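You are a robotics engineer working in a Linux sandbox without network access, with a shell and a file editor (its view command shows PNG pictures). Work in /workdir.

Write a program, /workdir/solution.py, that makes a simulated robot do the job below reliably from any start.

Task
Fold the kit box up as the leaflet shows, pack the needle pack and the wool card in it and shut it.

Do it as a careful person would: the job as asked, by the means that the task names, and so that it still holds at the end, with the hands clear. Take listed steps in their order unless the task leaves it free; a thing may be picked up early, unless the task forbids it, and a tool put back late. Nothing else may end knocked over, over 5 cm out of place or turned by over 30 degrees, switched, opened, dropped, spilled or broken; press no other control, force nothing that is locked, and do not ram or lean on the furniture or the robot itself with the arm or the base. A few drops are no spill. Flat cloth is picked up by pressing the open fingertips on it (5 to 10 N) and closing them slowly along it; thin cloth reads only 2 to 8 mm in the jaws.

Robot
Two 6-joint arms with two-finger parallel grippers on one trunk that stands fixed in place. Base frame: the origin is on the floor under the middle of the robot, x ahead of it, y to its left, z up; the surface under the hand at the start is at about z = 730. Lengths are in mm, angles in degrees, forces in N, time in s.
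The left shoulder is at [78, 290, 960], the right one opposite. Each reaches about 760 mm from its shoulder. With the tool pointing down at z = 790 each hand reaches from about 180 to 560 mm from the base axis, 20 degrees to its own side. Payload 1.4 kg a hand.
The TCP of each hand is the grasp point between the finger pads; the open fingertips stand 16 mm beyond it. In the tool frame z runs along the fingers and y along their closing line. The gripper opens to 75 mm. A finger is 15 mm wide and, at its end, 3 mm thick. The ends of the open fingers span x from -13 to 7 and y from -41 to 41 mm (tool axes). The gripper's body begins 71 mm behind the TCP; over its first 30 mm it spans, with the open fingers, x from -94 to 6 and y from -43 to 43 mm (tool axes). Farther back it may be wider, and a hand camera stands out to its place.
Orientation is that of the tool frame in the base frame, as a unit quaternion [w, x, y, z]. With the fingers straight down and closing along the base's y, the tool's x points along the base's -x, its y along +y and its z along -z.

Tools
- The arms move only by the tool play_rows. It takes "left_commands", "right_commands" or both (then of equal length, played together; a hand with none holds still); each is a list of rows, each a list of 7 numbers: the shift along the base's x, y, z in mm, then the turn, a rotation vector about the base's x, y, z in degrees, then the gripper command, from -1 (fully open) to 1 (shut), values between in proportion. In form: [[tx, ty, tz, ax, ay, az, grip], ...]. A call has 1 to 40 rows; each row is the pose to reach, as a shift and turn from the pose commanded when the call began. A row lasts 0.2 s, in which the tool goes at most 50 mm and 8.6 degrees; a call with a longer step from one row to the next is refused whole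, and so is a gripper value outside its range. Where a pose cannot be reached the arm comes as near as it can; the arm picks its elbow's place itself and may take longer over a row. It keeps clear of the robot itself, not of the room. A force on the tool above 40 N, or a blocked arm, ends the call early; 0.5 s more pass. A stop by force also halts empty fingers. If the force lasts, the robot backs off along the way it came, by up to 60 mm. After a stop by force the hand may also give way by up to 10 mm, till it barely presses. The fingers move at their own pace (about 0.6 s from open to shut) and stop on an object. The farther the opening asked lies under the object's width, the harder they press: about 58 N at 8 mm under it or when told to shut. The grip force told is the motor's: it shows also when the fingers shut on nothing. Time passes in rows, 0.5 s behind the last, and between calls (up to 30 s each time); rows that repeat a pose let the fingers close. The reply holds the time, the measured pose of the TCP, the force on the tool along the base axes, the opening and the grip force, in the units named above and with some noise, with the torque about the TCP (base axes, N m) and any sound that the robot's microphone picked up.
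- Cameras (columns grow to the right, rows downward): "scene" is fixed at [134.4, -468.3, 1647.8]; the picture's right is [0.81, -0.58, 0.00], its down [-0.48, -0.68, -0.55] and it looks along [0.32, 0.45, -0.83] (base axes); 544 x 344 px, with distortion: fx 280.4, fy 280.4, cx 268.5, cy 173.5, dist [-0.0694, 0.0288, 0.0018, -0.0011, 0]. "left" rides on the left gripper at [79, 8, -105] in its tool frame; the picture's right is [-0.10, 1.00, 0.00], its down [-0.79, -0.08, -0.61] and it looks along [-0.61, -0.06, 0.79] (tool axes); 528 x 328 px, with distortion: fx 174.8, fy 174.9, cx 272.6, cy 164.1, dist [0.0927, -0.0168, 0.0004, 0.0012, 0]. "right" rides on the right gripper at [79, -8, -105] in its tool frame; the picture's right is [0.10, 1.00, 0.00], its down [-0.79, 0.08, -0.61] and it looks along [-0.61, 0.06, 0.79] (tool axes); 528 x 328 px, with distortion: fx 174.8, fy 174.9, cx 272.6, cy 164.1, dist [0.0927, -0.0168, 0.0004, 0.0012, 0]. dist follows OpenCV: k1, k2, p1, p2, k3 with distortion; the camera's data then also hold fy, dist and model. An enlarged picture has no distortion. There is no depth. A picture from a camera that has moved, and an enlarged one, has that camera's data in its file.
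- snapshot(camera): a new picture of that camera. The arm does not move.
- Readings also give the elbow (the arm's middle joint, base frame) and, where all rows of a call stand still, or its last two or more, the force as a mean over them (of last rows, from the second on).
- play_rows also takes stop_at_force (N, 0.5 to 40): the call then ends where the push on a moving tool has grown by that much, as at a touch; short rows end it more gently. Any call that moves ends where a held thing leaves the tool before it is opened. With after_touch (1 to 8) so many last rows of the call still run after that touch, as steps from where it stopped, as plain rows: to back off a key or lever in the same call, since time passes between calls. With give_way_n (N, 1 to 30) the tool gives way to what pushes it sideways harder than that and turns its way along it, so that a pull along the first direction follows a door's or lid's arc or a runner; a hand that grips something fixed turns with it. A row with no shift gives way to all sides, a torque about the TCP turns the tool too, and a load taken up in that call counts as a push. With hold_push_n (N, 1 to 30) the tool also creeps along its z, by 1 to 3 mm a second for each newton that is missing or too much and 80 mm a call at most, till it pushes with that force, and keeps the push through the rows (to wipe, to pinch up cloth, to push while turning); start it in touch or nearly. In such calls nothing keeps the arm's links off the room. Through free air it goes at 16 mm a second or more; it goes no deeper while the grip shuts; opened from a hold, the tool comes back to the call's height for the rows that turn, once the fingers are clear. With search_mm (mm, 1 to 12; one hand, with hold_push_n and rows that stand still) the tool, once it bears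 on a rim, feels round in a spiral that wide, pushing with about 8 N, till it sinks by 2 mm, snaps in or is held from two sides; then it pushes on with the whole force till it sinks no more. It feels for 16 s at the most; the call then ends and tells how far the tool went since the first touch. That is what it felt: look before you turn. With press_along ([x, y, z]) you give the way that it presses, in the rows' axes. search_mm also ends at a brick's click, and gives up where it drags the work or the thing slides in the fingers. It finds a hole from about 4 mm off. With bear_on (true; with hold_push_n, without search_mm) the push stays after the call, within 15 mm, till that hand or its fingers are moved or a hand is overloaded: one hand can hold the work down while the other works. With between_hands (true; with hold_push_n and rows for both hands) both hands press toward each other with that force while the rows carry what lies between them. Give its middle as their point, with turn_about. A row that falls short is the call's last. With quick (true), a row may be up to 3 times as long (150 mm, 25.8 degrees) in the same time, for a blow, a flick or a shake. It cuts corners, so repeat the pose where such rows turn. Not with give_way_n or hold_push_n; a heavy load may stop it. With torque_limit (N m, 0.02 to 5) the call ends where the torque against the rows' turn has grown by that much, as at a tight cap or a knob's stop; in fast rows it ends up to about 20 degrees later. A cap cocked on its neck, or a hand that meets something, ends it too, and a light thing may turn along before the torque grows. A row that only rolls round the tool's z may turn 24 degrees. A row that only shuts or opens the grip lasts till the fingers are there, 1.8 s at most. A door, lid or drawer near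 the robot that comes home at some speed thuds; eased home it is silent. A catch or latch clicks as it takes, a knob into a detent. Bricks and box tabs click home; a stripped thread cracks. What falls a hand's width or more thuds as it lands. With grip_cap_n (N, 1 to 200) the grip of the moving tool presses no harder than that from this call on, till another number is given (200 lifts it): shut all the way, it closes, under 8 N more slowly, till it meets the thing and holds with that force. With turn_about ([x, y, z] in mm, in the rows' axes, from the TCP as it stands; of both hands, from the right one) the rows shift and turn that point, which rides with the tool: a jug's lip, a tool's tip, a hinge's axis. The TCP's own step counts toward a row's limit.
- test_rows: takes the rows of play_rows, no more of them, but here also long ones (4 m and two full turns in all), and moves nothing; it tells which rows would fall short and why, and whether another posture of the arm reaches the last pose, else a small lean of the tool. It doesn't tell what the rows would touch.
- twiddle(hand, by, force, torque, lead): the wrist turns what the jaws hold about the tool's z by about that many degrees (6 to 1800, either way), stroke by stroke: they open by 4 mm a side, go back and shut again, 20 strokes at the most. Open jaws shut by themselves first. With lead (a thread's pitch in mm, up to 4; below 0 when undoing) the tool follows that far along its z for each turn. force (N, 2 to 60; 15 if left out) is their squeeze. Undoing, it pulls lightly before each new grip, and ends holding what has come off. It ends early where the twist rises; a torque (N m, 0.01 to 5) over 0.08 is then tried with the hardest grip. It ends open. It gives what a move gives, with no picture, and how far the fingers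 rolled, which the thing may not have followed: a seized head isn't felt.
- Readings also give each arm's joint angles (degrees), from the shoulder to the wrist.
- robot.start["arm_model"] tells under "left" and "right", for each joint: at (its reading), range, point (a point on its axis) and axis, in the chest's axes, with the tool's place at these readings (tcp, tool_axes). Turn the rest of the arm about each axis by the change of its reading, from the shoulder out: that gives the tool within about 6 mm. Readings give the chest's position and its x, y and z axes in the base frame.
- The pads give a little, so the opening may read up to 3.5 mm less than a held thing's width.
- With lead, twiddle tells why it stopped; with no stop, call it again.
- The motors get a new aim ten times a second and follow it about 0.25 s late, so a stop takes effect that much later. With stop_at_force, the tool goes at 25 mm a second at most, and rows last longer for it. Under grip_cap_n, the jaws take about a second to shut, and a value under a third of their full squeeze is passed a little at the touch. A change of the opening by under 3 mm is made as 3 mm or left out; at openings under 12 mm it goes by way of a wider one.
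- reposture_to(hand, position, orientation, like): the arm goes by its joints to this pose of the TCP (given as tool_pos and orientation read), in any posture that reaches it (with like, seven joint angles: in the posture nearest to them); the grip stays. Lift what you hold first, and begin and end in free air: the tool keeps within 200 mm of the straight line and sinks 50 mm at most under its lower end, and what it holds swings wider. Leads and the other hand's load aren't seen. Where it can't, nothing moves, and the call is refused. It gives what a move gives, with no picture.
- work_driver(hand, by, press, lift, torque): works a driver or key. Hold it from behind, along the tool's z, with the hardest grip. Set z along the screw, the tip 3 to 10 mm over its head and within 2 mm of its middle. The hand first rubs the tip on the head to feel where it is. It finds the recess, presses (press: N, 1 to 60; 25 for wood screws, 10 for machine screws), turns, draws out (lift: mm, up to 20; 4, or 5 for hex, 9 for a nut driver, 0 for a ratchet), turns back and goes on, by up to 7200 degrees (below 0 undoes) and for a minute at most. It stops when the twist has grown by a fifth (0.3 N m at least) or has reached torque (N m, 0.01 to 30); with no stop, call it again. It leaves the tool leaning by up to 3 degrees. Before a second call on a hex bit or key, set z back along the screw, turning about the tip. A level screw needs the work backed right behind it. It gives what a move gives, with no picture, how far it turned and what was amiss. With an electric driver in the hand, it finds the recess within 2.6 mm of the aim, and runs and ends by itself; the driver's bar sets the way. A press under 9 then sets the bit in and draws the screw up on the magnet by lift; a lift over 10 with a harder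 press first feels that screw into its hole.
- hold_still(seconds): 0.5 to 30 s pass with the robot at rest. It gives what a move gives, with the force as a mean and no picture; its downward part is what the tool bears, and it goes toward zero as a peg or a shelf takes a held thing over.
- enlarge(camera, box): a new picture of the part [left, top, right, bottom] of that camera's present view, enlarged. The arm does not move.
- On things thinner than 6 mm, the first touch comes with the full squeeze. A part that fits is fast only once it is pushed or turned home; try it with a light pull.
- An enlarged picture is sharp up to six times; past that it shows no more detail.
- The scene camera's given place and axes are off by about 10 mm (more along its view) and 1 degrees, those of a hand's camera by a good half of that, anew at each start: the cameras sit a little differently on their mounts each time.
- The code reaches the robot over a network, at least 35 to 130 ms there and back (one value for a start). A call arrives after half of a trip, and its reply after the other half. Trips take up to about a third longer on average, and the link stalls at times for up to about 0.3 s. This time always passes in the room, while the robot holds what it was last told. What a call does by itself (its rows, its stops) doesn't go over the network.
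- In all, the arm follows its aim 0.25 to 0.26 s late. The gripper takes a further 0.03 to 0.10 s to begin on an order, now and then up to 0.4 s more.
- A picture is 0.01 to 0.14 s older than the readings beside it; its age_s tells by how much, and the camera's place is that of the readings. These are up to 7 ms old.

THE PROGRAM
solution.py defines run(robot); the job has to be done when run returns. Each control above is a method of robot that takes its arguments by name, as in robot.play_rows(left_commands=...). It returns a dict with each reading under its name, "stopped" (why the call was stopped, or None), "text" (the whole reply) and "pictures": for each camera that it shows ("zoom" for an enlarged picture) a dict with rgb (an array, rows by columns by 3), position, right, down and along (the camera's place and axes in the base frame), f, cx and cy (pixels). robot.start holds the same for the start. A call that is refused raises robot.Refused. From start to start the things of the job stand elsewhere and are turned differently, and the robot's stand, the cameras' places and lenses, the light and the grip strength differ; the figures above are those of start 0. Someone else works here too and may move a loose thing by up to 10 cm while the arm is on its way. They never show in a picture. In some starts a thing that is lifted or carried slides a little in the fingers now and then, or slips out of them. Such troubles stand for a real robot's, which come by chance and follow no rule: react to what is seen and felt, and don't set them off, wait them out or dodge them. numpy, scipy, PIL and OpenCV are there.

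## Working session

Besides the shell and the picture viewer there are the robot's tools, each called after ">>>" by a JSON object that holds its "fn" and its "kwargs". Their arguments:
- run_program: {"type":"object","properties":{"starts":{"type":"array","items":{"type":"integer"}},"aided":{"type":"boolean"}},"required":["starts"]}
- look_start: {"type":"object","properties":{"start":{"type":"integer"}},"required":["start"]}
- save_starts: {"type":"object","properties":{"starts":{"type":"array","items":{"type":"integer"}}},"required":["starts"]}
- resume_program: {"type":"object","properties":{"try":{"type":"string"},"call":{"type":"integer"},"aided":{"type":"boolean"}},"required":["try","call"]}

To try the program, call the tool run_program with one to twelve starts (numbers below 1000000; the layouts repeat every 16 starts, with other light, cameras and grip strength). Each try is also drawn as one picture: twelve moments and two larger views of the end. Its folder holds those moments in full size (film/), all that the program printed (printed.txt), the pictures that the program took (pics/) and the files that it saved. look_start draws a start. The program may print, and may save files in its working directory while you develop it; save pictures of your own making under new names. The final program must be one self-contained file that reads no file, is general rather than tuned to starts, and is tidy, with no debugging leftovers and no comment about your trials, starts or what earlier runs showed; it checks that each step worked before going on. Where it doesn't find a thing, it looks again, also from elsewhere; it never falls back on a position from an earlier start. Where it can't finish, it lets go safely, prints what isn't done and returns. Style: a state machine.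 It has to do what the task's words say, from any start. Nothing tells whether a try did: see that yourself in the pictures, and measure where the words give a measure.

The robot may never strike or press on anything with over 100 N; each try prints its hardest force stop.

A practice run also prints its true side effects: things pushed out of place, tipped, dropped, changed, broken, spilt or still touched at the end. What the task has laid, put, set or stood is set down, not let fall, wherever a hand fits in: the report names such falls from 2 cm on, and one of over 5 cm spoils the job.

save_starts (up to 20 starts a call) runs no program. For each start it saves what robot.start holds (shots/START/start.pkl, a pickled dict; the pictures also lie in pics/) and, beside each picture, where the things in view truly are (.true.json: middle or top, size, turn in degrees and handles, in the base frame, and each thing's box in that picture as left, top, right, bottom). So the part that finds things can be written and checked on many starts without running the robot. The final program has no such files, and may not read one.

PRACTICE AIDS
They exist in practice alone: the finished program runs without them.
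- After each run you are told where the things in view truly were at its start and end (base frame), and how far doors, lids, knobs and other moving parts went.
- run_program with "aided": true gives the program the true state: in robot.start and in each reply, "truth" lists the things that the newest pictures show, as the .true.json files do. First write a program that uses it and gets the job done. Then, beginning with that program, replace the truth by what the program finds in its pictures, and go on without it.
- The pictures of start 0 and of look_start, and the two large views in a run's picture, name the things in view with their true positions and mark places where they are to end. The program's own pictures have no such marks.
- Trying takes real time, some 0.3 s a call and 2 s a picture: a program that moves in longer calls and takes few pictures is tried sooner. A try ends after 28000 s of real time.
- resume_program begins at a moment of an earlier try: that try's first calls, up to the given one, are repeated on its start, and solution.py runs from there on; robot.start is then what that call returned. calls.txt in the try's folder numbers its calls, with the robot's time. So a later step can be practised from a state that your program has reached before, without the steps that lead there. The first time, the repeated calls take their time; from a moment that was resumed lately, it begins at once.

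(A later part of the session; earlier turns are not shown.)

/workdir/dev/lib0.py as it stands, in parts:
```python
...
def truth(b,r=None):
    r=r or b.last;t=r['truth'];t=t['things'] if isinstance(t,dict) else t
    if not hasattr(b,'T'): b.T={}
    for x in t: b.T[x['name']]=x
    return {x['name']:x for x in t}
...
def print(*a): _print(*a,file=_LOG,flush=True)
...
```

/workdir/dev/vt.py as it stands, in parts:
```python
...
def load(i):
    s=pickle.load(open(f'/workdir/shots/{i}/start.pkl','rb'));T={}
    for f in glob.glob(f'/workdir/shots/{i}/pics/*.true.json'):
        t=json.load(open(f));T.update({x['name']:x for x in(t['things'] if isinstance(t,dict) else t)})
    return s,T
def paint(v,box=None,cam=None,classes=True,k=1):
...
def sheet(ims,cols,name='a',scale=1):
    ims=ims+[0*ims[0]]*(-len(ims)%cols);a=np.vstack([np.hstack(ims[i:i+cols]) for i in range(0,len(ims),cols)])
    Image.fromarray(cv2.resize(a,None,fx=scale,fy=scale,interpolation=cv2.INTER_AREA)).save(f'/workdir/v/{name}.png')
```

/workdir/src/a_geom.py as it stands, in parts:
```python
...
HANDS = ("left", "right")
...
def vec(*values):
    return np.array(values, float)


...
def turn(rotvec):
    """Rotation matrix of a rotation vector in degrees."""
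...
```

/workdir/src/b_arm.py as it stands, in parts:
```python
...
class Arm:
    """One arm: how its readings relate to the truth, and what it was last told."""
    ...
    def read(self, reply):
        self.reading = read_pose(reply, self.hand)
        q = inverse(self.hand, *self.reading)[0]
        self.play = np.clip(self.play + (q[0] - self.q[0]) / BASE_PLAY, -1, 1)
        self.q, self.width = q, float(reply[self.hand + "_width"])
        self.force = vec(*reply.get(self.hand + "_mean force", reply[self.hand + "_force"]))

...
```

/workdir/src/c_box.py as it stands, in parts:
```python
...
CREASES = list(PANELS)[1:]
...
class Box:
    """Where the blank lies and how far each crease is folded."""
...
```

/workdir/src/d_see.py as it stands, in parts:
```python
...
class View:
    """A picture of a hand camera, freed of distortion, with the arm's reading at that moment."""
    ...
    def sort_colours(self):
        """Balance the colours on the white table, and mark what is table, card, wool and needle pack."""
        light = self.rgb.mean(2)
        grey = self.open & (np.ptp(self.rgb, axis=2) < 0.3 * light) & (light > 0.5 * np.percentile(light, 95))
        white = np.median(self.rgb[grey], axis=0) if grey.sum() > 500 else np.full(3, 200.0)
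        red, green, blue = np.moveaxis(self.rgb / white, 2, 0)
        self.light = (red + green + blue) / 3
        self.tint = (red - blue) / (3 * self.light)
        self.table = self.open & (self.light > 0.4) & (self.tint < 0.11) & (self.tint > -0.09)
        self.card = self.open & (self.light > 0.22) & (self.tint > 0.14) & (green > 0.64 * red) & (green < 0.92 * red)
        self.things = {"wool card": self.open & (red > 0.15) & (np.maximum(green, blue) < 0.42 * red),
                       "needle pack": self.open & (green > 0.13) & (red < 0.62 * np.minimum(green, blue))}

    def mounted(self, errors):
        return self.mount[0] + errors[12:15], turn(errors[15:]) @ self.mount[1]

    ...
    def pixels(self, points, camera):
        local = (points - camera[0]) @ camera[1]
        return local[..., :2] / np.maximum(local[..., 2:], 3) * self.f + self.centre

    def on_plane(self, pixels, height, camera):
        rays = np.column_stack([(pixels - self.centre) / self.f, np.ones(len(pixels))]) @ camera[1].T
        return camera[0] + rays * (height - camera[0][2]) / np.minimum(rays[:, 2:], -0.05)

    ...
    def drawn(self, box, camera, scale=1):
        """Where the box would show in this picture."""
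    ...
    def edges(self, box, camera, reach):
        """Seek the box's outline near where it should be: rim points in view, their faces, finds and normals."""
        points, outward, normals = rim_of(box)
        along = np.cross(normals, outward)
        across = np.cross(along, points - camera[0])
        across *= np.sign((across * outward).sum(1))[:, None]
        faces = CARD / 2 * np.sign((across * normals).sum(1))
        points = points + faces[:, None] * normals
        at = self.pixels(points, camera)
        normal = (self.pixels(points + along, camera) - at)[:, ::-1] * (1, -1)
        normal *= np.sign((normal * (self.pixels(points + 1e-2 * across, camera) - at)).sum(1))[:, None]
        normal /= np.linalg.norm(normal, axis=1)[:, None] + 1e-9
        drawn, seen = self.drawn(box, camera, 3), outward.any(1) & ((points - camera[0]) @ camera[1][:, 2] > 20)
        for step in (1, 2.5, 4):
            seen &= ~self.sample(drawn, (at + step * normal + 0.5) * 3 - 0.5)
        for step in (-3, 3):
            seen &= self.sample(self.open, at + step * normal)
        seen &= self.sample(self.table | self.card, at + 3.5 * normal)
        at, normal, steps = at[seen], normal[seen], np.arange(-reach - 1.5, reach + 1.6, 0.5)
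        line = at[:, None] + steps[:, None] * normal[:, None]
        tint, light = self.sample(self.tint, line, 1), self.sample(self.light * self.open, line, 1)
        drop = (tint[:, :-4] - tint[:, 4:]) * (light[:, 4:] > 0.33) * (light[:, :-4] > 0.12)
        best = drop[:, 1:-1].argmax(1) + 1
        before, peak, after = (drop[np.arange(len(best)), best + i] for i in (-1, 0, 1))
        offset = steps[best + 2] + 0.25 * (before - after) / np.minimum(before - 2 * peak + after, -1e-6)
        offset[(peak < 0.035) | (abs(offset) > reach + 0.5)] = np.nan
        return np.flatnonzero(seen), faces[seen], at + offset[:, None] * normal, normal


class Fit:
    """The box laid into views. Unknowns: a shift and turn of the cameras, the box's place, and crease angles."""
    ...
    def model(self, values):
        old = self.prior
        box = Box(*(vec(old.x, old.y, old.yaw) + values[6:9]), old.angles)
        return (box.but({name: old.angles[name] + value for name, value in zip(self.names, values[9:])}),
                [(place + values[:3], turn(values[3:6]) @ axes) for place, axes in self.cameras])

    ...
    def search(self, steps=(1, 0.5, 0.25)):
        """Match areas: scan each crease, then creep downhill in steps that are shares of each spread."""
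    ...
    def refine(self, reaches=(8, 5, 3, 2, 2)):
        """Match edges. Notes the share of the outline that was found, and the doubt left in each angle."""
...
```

View /workdir/v/a.png

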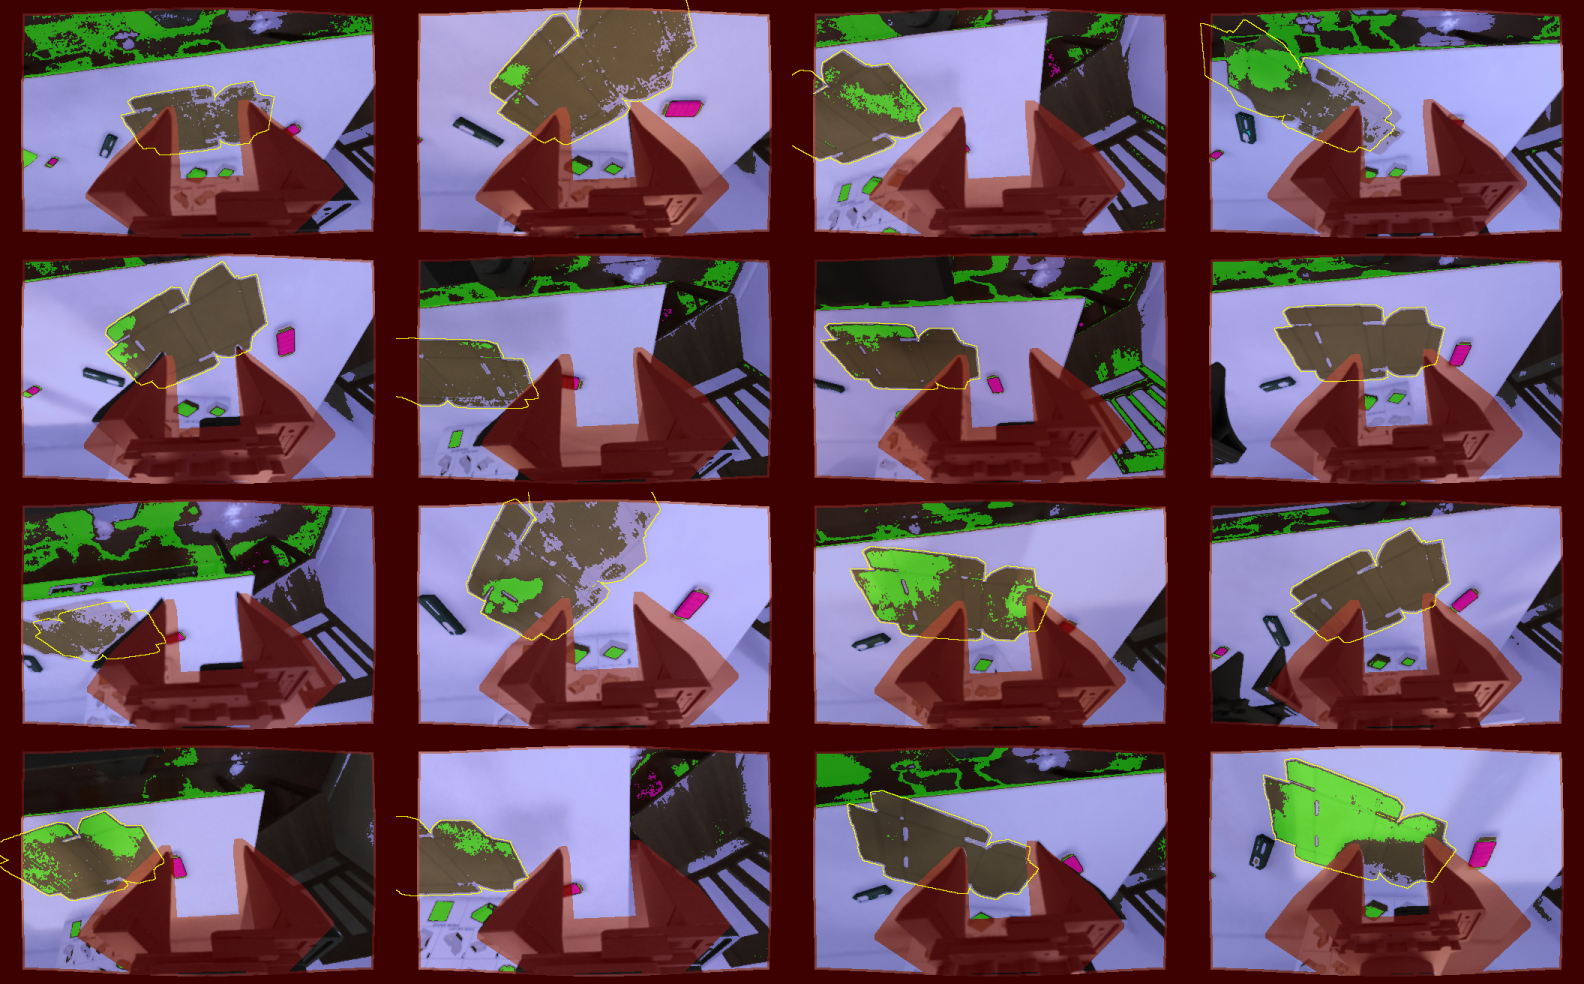

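```bash
cd /workdir && sed -i 's/(self.tint < 0.11)/(self.tint < 0.06)/; s/(self.tint > 0.14) \& (green > 0.64 \* red) \& (green < 0.92 \* red)/(self.tint > 0.08) \& (green > 0.8 * red) \& (self.light > 0.35)/' src/d_see.py && cat > t8.py <<'E'
exec(open('dev/vt.py').read())
np.set_printoptions(precision=2)
S={}
def cuboid(v,c,t,L,W,H):
    R=turn(Z*t['yaw']);P=vec(*[vec(*t['centre'][:2],730+z)+R@vec(a*L/2,b*W/2,0) for a in(1,-1) for b in(1,-1) for z in(H-1,H)])
    m=np.zeros(v.open.shape,'u1');cv2.fillConvexPoly(m,cv2.convexHull(v.pixels(P,c).round().astype('i4')),1);return m>0
for i in range(16):
  for h in HANDS:
    s,T=load(i);k=T['kit box'];box=Box(*k['centre'][:2],k['yaw'])
    v=View(Arm(h,s),s['pictures'][h]);f=Fit([v],box,place=(0,0,0),camera=(10,3)).search().refine()
    if f.share<.9 or f.count<60: print(i,h,round(f.share,2),f.count);continue
    b,c=f.model(f.values);c=c[0];d=v.drawn(b,c).astype('u1');er=cv2.erode(d,np.ones((5,5)))>0
    light=v.rgb.mean(2);grey=v.open&(np.ptp(v.rgb,axis=2)<.3*light)&(light>.5*np.percentile(light,95));n=v.rgb/np.median(v.rgb[grey],axis=0)
    F=np.dstack([v.light,v.tint,n[...,1]/n[...,0],n[...,2]/n[...,1]])
    yy,xx=np.mgrid[:328,:528];P=v.on_plane(np.c_[xx.ravel(),yy.ravel()],730,c).reshape(328,528,3)
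    ring=(cv2.dilate(d,np.ones((25,25)))>0)&~(cv2.dilate(d,np.ones((5,5)))>0)&(P[...,0]>k['centre'][0]-150)&(P[...,0]<k['centre'][0]+150)&(v.light>.5)
    for name,m in(('card',er),('table',ring),('floor',(P[...,0]<k['centre'][0]-270)&(v.tint>.05)),('needle',cuboid(v,c,T['needle pack'],115,26,20)),('wool',cuboid(v,c,T['wool card'],70,36,18))):
        m=m&v.open
        if m.sum()>30: S.setdefault(name,[]).append(np.percentile(F[m],[5,50,95],axis=0))
for n,a in S.items():
    a=np.array(a);print(n,len(a))
    for j,q in enumerate(('light','tint','g/r','b/g')): print('  ',q,'min5',a[:,0,j].min().round(2),'medians',np.percentile(a[:,1,j],[0,50,100]),'max95',a[:,2,j].max().round(2))
print(T['needle pack'],T['wool card'])
E
python3 t8.py
```

```text
card 32
   light min5 0.42 medians [0.63 0.73 0.97] max95 1.05
   tint min5 0.08 medians [0.1  0.12 0.15] max95 0.17
   g/r min5 0.82 medians [0.84 0.87 0.9 ] max95 0.91
   b/g min5 0.72 medians [0.76 0.79 0.81] max95 0.86
table 32
   light min5 0.73 medians [0.89 1.05 1.34] max95 1.45
   tint min5 -0.03 medians [-0.01 -0.    0.01] max95 0.03
   g/r min5 0.96 medians [0.99 1.01 1.03] max95 1.08
   b/g min5 0.95 medians [0.98 1.   1.02] max95 1.05
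floor 11
   light min5 0.2 medians [0.23 0.33 0.4 ] max95 0.53
   tint min5 0.05 medians [0.11 0.15 0.28] max95 0.31
   g/r min5 0.54 medians [0.57 0.68 0.73] max95 0.84
   b/g min5 0.73 medians [0.77 0.94 0.98] max95 1.05
needle 20
   light min5 0.35 medians [0.41 0.57 0.76] max95 1.17
   tint min5 -0.22 medians [-0.15 -0.12 -0.03] max95 0.11
   g/r min5 0.88 medians [1.09 1.3  1.4 ] max95 1.63
   b/g min5 0.82 medians [1.01 1.13 1.16] max95 1.25
wool 21
   light min5 0.22 medians [0.27 0.33 0.4 ] max95 0.87
   tint min5 0.06 medians [0.41 0.47 0.5 ] max95 0.57
   g/r min5 0.14 medians [0.2  0.22 0.26] max95 0.84
   b/g min5 0.96 medians [1.18 1.34 1.42] max95 1.76
{'name': 'needle pack', 'centre': [490.0, -221.0, 740.0], 'size': [135.0, 36.0, 20.0], 'yaw': -45.0, 'tilt': 0, 'foot_top_z': [730.0, 750.0], 'box': [64, 125, 107, 178]} {'name': 'wool card', 'centre': [515.0, 435.0, 739.0], 'size': [110.0, 51.0, 18.0], 'yaw': -1.0, 'tilt': 0, 'foot_top_z': [730.0, 748.0], 'box': [376, 129, 421, 176]}
```

```bash
cd /workdir && python3 - <<'E'
s=open('src/d_see.py').read()
a=s.index('        self.table = ');b=s.index('    def mounted')
s=s[:a]+'''        self.table = self.open & (self.light > 0.45) & (abs(self.tint) < 0.055)
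        self.card = self.open & (self.light > 0.2) & (self.tint > 0.08) & (1 - blue / green > 0.8 * (1 - green / red))
        self.things = {"wool card": self.open & (red > 0.2) & (green < 0.42 * red) & (blue > green),
                       "needle pack": self.open & (green > 0.2) & (self.tint < -0.06) & (green > 1.14 * red)}

'''+s[b:]
s=s.replace('peak < 0.035','peak < 0.025')
open('src/d_see.py','w').write(s)
E
cat >> dev/vt.py <<'E'
def tbox(truth,old=None):
    t=truth['things'] if isinstance(truth,dict) else truth;T={x['name']:x for x in t};k=T['kit box']
    box=Box(k['centre'][0],k['centre'][1],k['yaw'],old)
    for n in CREASES:
        if 'kit box '+n in T: box.angles[n]=T['kit box '+n]['now']
    return box,T
def kept(path,h):
    d=pickle.load(open(path,'rb'));a=Arm.__new__(Arm);vars(a).update(d['arms'][h]);return View(a,d['pic']),d
E
cat > t9.py <<'E'
exec(open('dev/vt.py').read())
ims=[]
for p in sorted(glob.glob('runs/0[3-6]*/*.pkl')):
    d=pickle.load(open(p,'rb'))
    if 'pic' not in d or d['pic'].get('dist') is None: continue
    h=min(HANDS,key=lambda h:np.linalg.norm(d['arms'][h]['reading'][0]-d['pic']['position']))
    if np.linalg.norm(d['arms'][h]['reading'][0]-d['pic']['position'])>200: continue
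    ims.append((p,h))
print(len(ims),[p[5:8]+p[-7:-4] for p,h in ims])
out=[]
for p,h in [x for x in ims if x[0][5:8]+x[0][-6:-4] in('052c0','052c1','060r5','060r8','06013','062r0','062r1','063r5','063r4')]:
    v,d=kept(p,h);box,T=tbox(d['truth'],{n:(90 if p>'runs/055' or 'side' in n or 'ear' in n else 0) for n in CREASES})
    f=Fit([v],box).refine();print(p,f.values[6:9],round(f.share,2),f.count)
    out+=[paint(v,f.box,None,False),paint(v)]
sheet(out,4,scale=.75)
E
python3 t9.py
```

```text
44 ['039/l0', '040/c0', '040/c2', '040/c4', '040/c6', '040/l0', '041/c0', '041/c1', '042/c0', '042/c1', '043/c0', '044/c0', '045/c0', '045/c1', '046/c0', '048/c1', '049/c1', '050/c0', '052/c0', '052/c1', '053618', '060r10', '060r12', '060r13', '060/r5', '060/r8', '061/r0', '061/r1', '061/r2', '061/r3', '061/r4', '061/r5', '062/r0', '062/r1', '062/r2', '062/r3', '062/r4', '062/r5', '063/r0', '063/r1', '063/r2', '063/r3', '063/r4', '063/r5']
runs/052_start15/c0.pkl [-2.7  2.   1.2] 0.94 32
runs/052_start15/c1.pkl [ 0.7 -0.8 -0.2] 0.42 59
runs/060_start15/r13.pkl [0.1 3.6 0. ] 0.71 94
runs/060_start15/r5.pkl [ 0.5  2.5 -0. ] 0.85 88
runs/060_start15/r8.pkl [ 0.3  2.5 -0. ] 0.86 83
runs/062_start15/r0.pkl [ 0.3 -1.  -0. ] 0.61 94
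runs/062_start15/r1.pkl [ 0.6  0.7 -0.4] 0.86 142
runs/063_start15/r4.pkl [1.3 2.  0. ] 0.91 163
runs/063_start15/r5.pkl [1.1 2.5 0. ] 0.98 174
```

View /workdir/v/a.png

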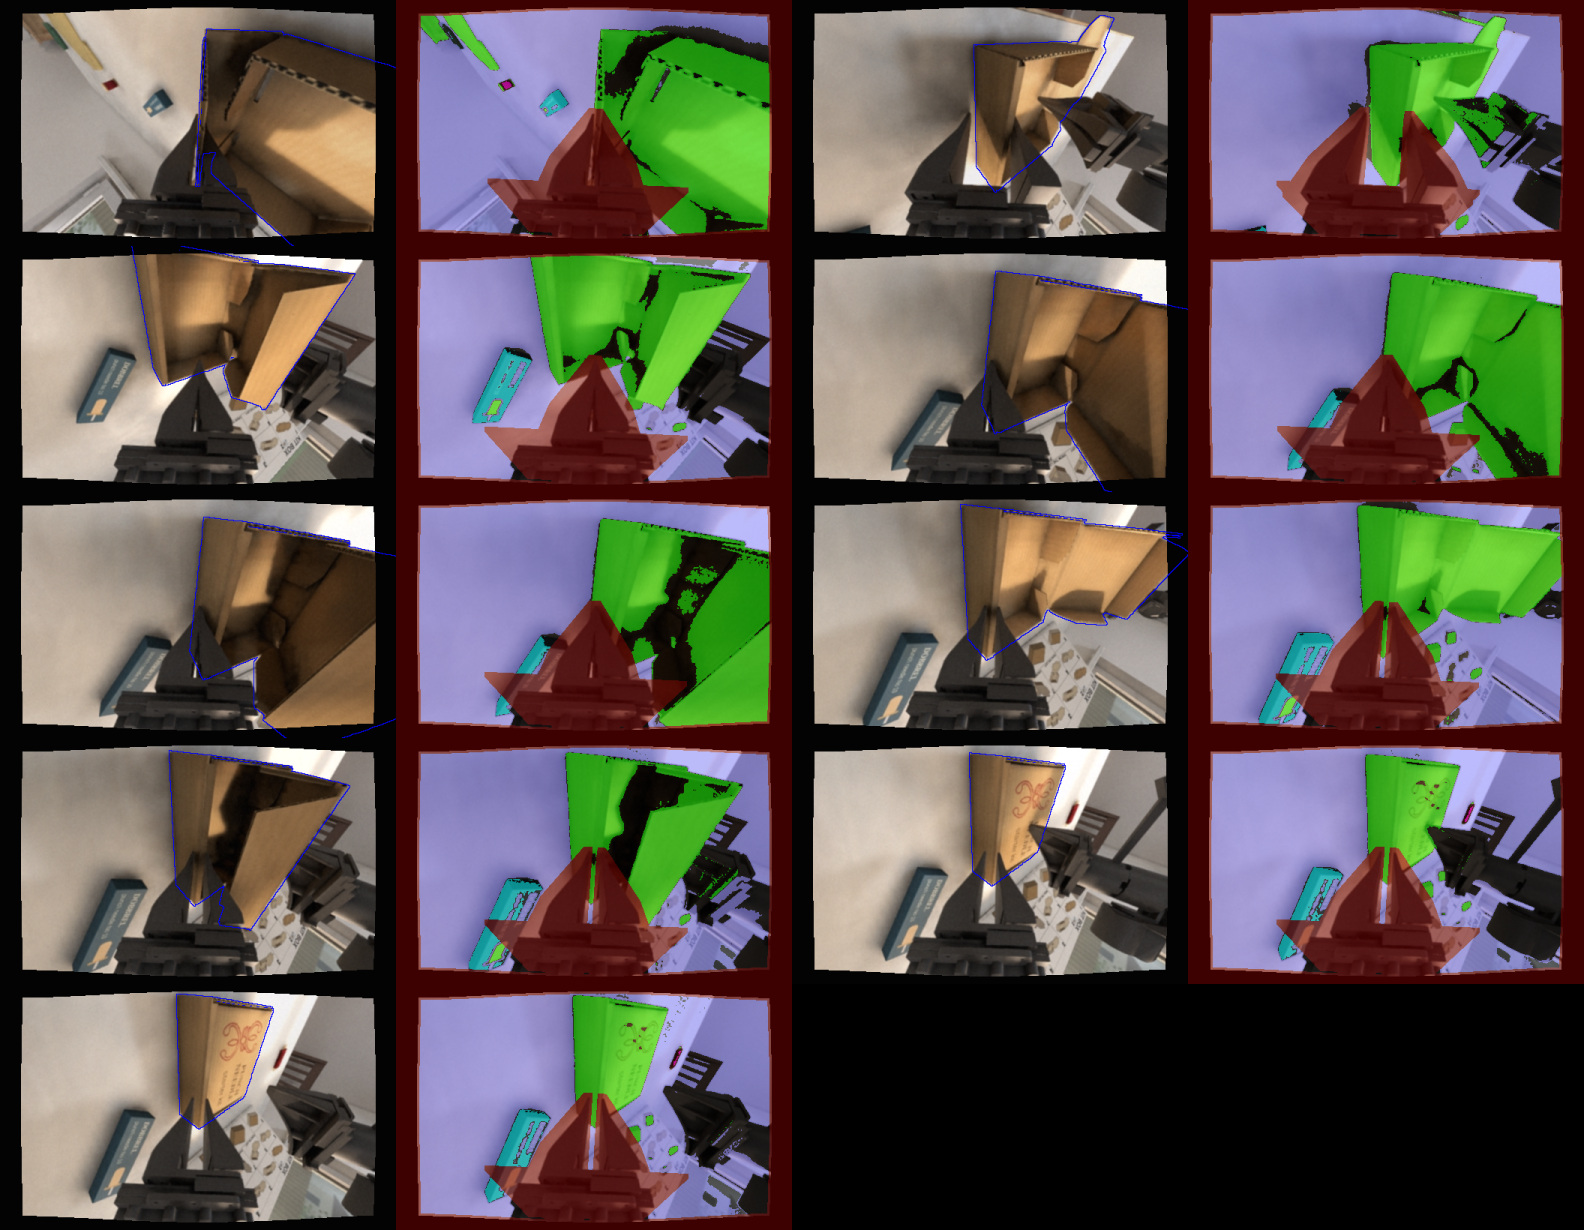

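```bash
cd /workdir && for r in 061 058 057; do echo $r; sed -E "s/ (lfe|rfe|fw|wt|iw|ls|rs|lbe|rbe|t0)(=[-0-9.]+)?//g; s/\[ +/[/g; s/ +/ /g" runs/${r}_start15/log.txt | grep -E '^(stroke|held|NOTE)' | cut -c1-170; done | sed -E 's/stroke ([0-9]+)\.[0-9]+/stroke \1/' | paste -sd' ' | sed 's/stroke/\nstroke/g' | cut -c1-260
```

```text
061 
stroke 73 [0. 1. -0.] 0 33 held l at [-67.8 203. -4.1] miss [11.1 0. 8.4] [0.5 -2.1 -0.4] F [-1.9 -0.4 21.2] w 44.9 | [408, -33, 732] -1.0 llw=57.9 rlw=90.3 
stroke 73 [0. 1. -0.] 0 33 held l at [-66.8 202.2 -4.8] miss [11.3 0.8 9.3] [0.1 -2.1 0.2] F [-0.4 -0.2 24.8] w 41.9 | [410, -35, 732] -2.0 llw=69.6 rlw=90.2 
stroke 70 [0. 1. -0.] 0 33 held l at [-65.8 202.2 -4.6] miss [12.5 0.8 9.1] [0.6 -2.6 -0.2] F [-1.2 -0.2 22.2] w 42.9 | [410, -35, 732] -2.0 llw=73.4 rlw=90.2 
stroke 70 [0. 1. -0.] 15 33 held l at [-82.6 206.6 4.8] miss [30.3 -3.6 -0.1] [-0.8 -6.9 0.1] F [-1.6 -0.6 25.6] w 33.7 | [411, -36, 732] -3.0 llw=73.7 rlw=90.1 
stroke 70 [0.1 1. -0. ] 15 33 held l at [-67.1 205.2 -2.7] miss [15.8 -2.2 7.3] [-0.1 -3.3 0.5] F [-1.2 -0.5 22.3] w 13.9 | [411, -38, 732] -4.0 llw=122.5 rlw=90.1 
stroke 68 [0.1 1. -0. ] 0 28 held l at [-40.6 201.3 -3.5] miss [2.3 1.7 7.9] [0.3 -0.8 -0.1] F [0.4 -1.2 25.8] w 14.5 | [411, -39, 732] -5.0 llw=165.0 rlw=90.1 
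stroke 74 [-1. 0.1 0. ] 0 33 held l at [-18. 265.1 -5.2] miss [3. -6.6 9.8] [-0.5 -0.3 -0.4] F [1.3 2.6 20.6] w 39.3 | [412, -38, 732] -5.0 llw=86.6 lf=36.8 rlw=90.1 
stroke 74 [-1. 0.1 0. ] 0 33 held l at [-17.6 256.6 -4.9] miss [2.6 -9.9 9.6] [-1.2 -0.3 -0.6] F [1.5 3.8 18.8] w 41.6 | [412, -40, 732] -5.0 llw=86.6 lf=61.9 rlw=90.1 
stroke 85 [-1. 0.1 0. ] 0 45 held l at [-17.1 240.2 -2.8] miss [2.1 1.2 7.4] [1.8 -0.7 -1.5] F [2.1 1.7 25.8] w 23.8 | [411, -44, 732] -4.0 llw=86.6 lf=122.6 rlw=90.1 NOTE stopped in row 2 (right hand): the held thing left the tool; the commanded pose is now t
stroke 73 [-0. 1. -0.] 0 33 held l at [-63.7 202.8 -4.3] miss [6.8 0.2 9. ] [-0.1 -1.2 0.2] F [-1.2 -0.3 22.4] w 44.9 | [408, -38, 732] -1.0 llw=62.4 lf=97.0 rlw=88.5 
stroke 73 [0. 1. -0.] 28 39 held l at [-85.2 209. 8.3] miss [30.2 -6. -3.6] [-1.3 -7.9 0.1] F [-1.7 -1.1 26.8] w 29.4 | [408, -38, 732] -2.0 llw=82.6 lf=97.0 rlw=88.4 
stroke 73 [-0.1 -1. 0. ] 0 33 held l at [-56.8 208.1 -2.4] miss [7.8 -5.1 7.1] [-3.3 -1.6 0. ] F [-2.6 -4.3 26.9] w 15.2 | [411, -38, 732] -2.0 llw=141.8 lf=97.3 rlw=88.4 
stroke 70 [0.1 1. -0. ] 15 33 held l at [-44.2 203.9 -3.4] miss [6.3 -0.9 8.1] [-0. -1.6 0. ] F [3.2 -1.3 26.1] w 19.1 | [411, -39, 732] -3.0 llw=150.6 lf=87.0 rlw=88.4 057 
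stroke 74 [0. 1. 0.] 0 33 held l at [66.5 209.1 -3.3] miss [4.8 3.9 8. ] [2. -0.9 0.8] F [3.9 -0.9 9.1] w 42.9 | [399, -42, 732] 0.0 rlw=6.9 
stroke 74 [-0. 1. 0.] 0 33 held l at [66.5 209.2 -3.5] miss [-1.4 3.8 8.2] [1.2 -0.9 -0.3] F [3.6 -0.3 10.8] w 46.9 | [397, -42, 732] 2.0 rlw=16.1 
stroke 74 [-0.1 1. 0. ] 0 33 held l at [56.2 207.3 -3.9] miss [2. 5.7 8.6] [1.9 -0.6 -0.1] F [3.2 -0.8 12.6] w 47.5 | [390, -46, 732] 4.0 rlw=49.1 
stroke 74 [-0.1 1. 0. ] 0 33 held l at [56. 207.9 -4. ] miss [0.9 5.1 8.6] [1.3 -1.2 0.1] F [3.8 -0.5 12. ] w 44.6 | [384, -47, 732] 6.0 rlw=66.1 
stroke 80 [-0.1 1. 0. ] 0 39 held l at [42. 213.5 -10.1] miss [12.3 -0.5 15. ] [0.4 -3.7 0.8] F [-0.7 -0.9 27.6] w 11.6 | [381, -47, 732] 7.0 rlw=158.5 
stroke 73 [0. 1. -0.] 0 33 held l at [-72. 212.3 -3.9] miss [0.6 0.7 8.5] [0.4 -0.5 0.3] F [-0.9 0.3 19.6] w 44.9 | [412, -31, 732] 0.0 rlw=90.6 
stroke 73 [-0. 1. -0.] 0 33 held l at [-71.4 209.3 -4.2] miss [-0.3 3.7 8.7] [0.8 0.2 -0.2] F [-0.2 -0.4 21.7] w 45.5 | [411, -31, 732] 0.0 llw=3.3 rlw=90.5 
stroke 73 [-0. 1. -0.] 0 33 held l at [-69.3 215. -4.4] miss [0.7 -2. 8.9] [-0.2 -0.6 0.2] F [-0.2 0.1 21.7] w 46.9 | [409, -31, 732] 0.0 llw=3.4 rlw=90.5 
stroke 73 [-0. 1. -0.] 0 33 held l at [-70.2 212.5 -4.3] miss [1.6 0.5 8.8] [0.3 -0.1 0.2] F [-0.4 -0.1 20.7] w 46.2 | [408, -31, 732] 0.0 llw=9.9 rlw=90.5 
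stroke 73 [-0. 1. -0.] 0 33 held l at [-66.9 214.1 -3.9] miss [4.8 -1.1 8.4] [-0.1 -1.2 0.1] F [-1.2 0.4 19.3] w 49.2 | [407, -31, 732] 0.0 llw=12.7 rlw=90.5 
stroke 73 [-0. 1. -0.] 0 33 held l at [-65.2 213.8 -4.5] miss [5.9 -0.8 9.1] [0.5 -1.5 0.1] F [-0.6 -0.7 20.6] w 48.2 | [406, -32, 732] -1.0 llw=52.8 rlw=90.4 
stroke 74 [-1. 0. 0.] 0 33 held l at [-15.9 261.1 -3.8] miss [0.9 -1.6 8.3] [-0. 0.1 -0.2] F [1.2 2.3 20.9] w 43.2 | [407, -33, 732] -1.0 llw=24.2 lf=39.5 rlw=90.4 
stroke 74 [-1. 0. 0.] 0 33 held l at [-15.6 248.3 -3.9] miss [0.6 -3.6 8.6] [-0.4 -0. -0.7] F [0.1 2.3 21.7] w 47.2 | [407, -37, 732] 0.0 llw=24.2 lf=64.3 rlw=90.4 
stroke 85 [-1. 0. 0.] 0 45 held l at [-13.5 242. -1.9] miss [-1.5 -0.1 7.1] [1.1 0.4 -1.1] F [2.1 1.5 24.5] w 9.2 | [407, -37, 732] 0.0 llw=24.1 lf=156.1 rlw=88.5 
stroke 85 [-1. 0. 0.] 0 45 held l at [-13.2 225.6 -3.5] miss [-1.8 2.9 8.6] [1.3 0.8 -1. ] F [1.7 1.3 27.1] w 6.9 | [407, -36, 732] 0.0 llw=24.1 lf=170.4 rlw=88.5
```

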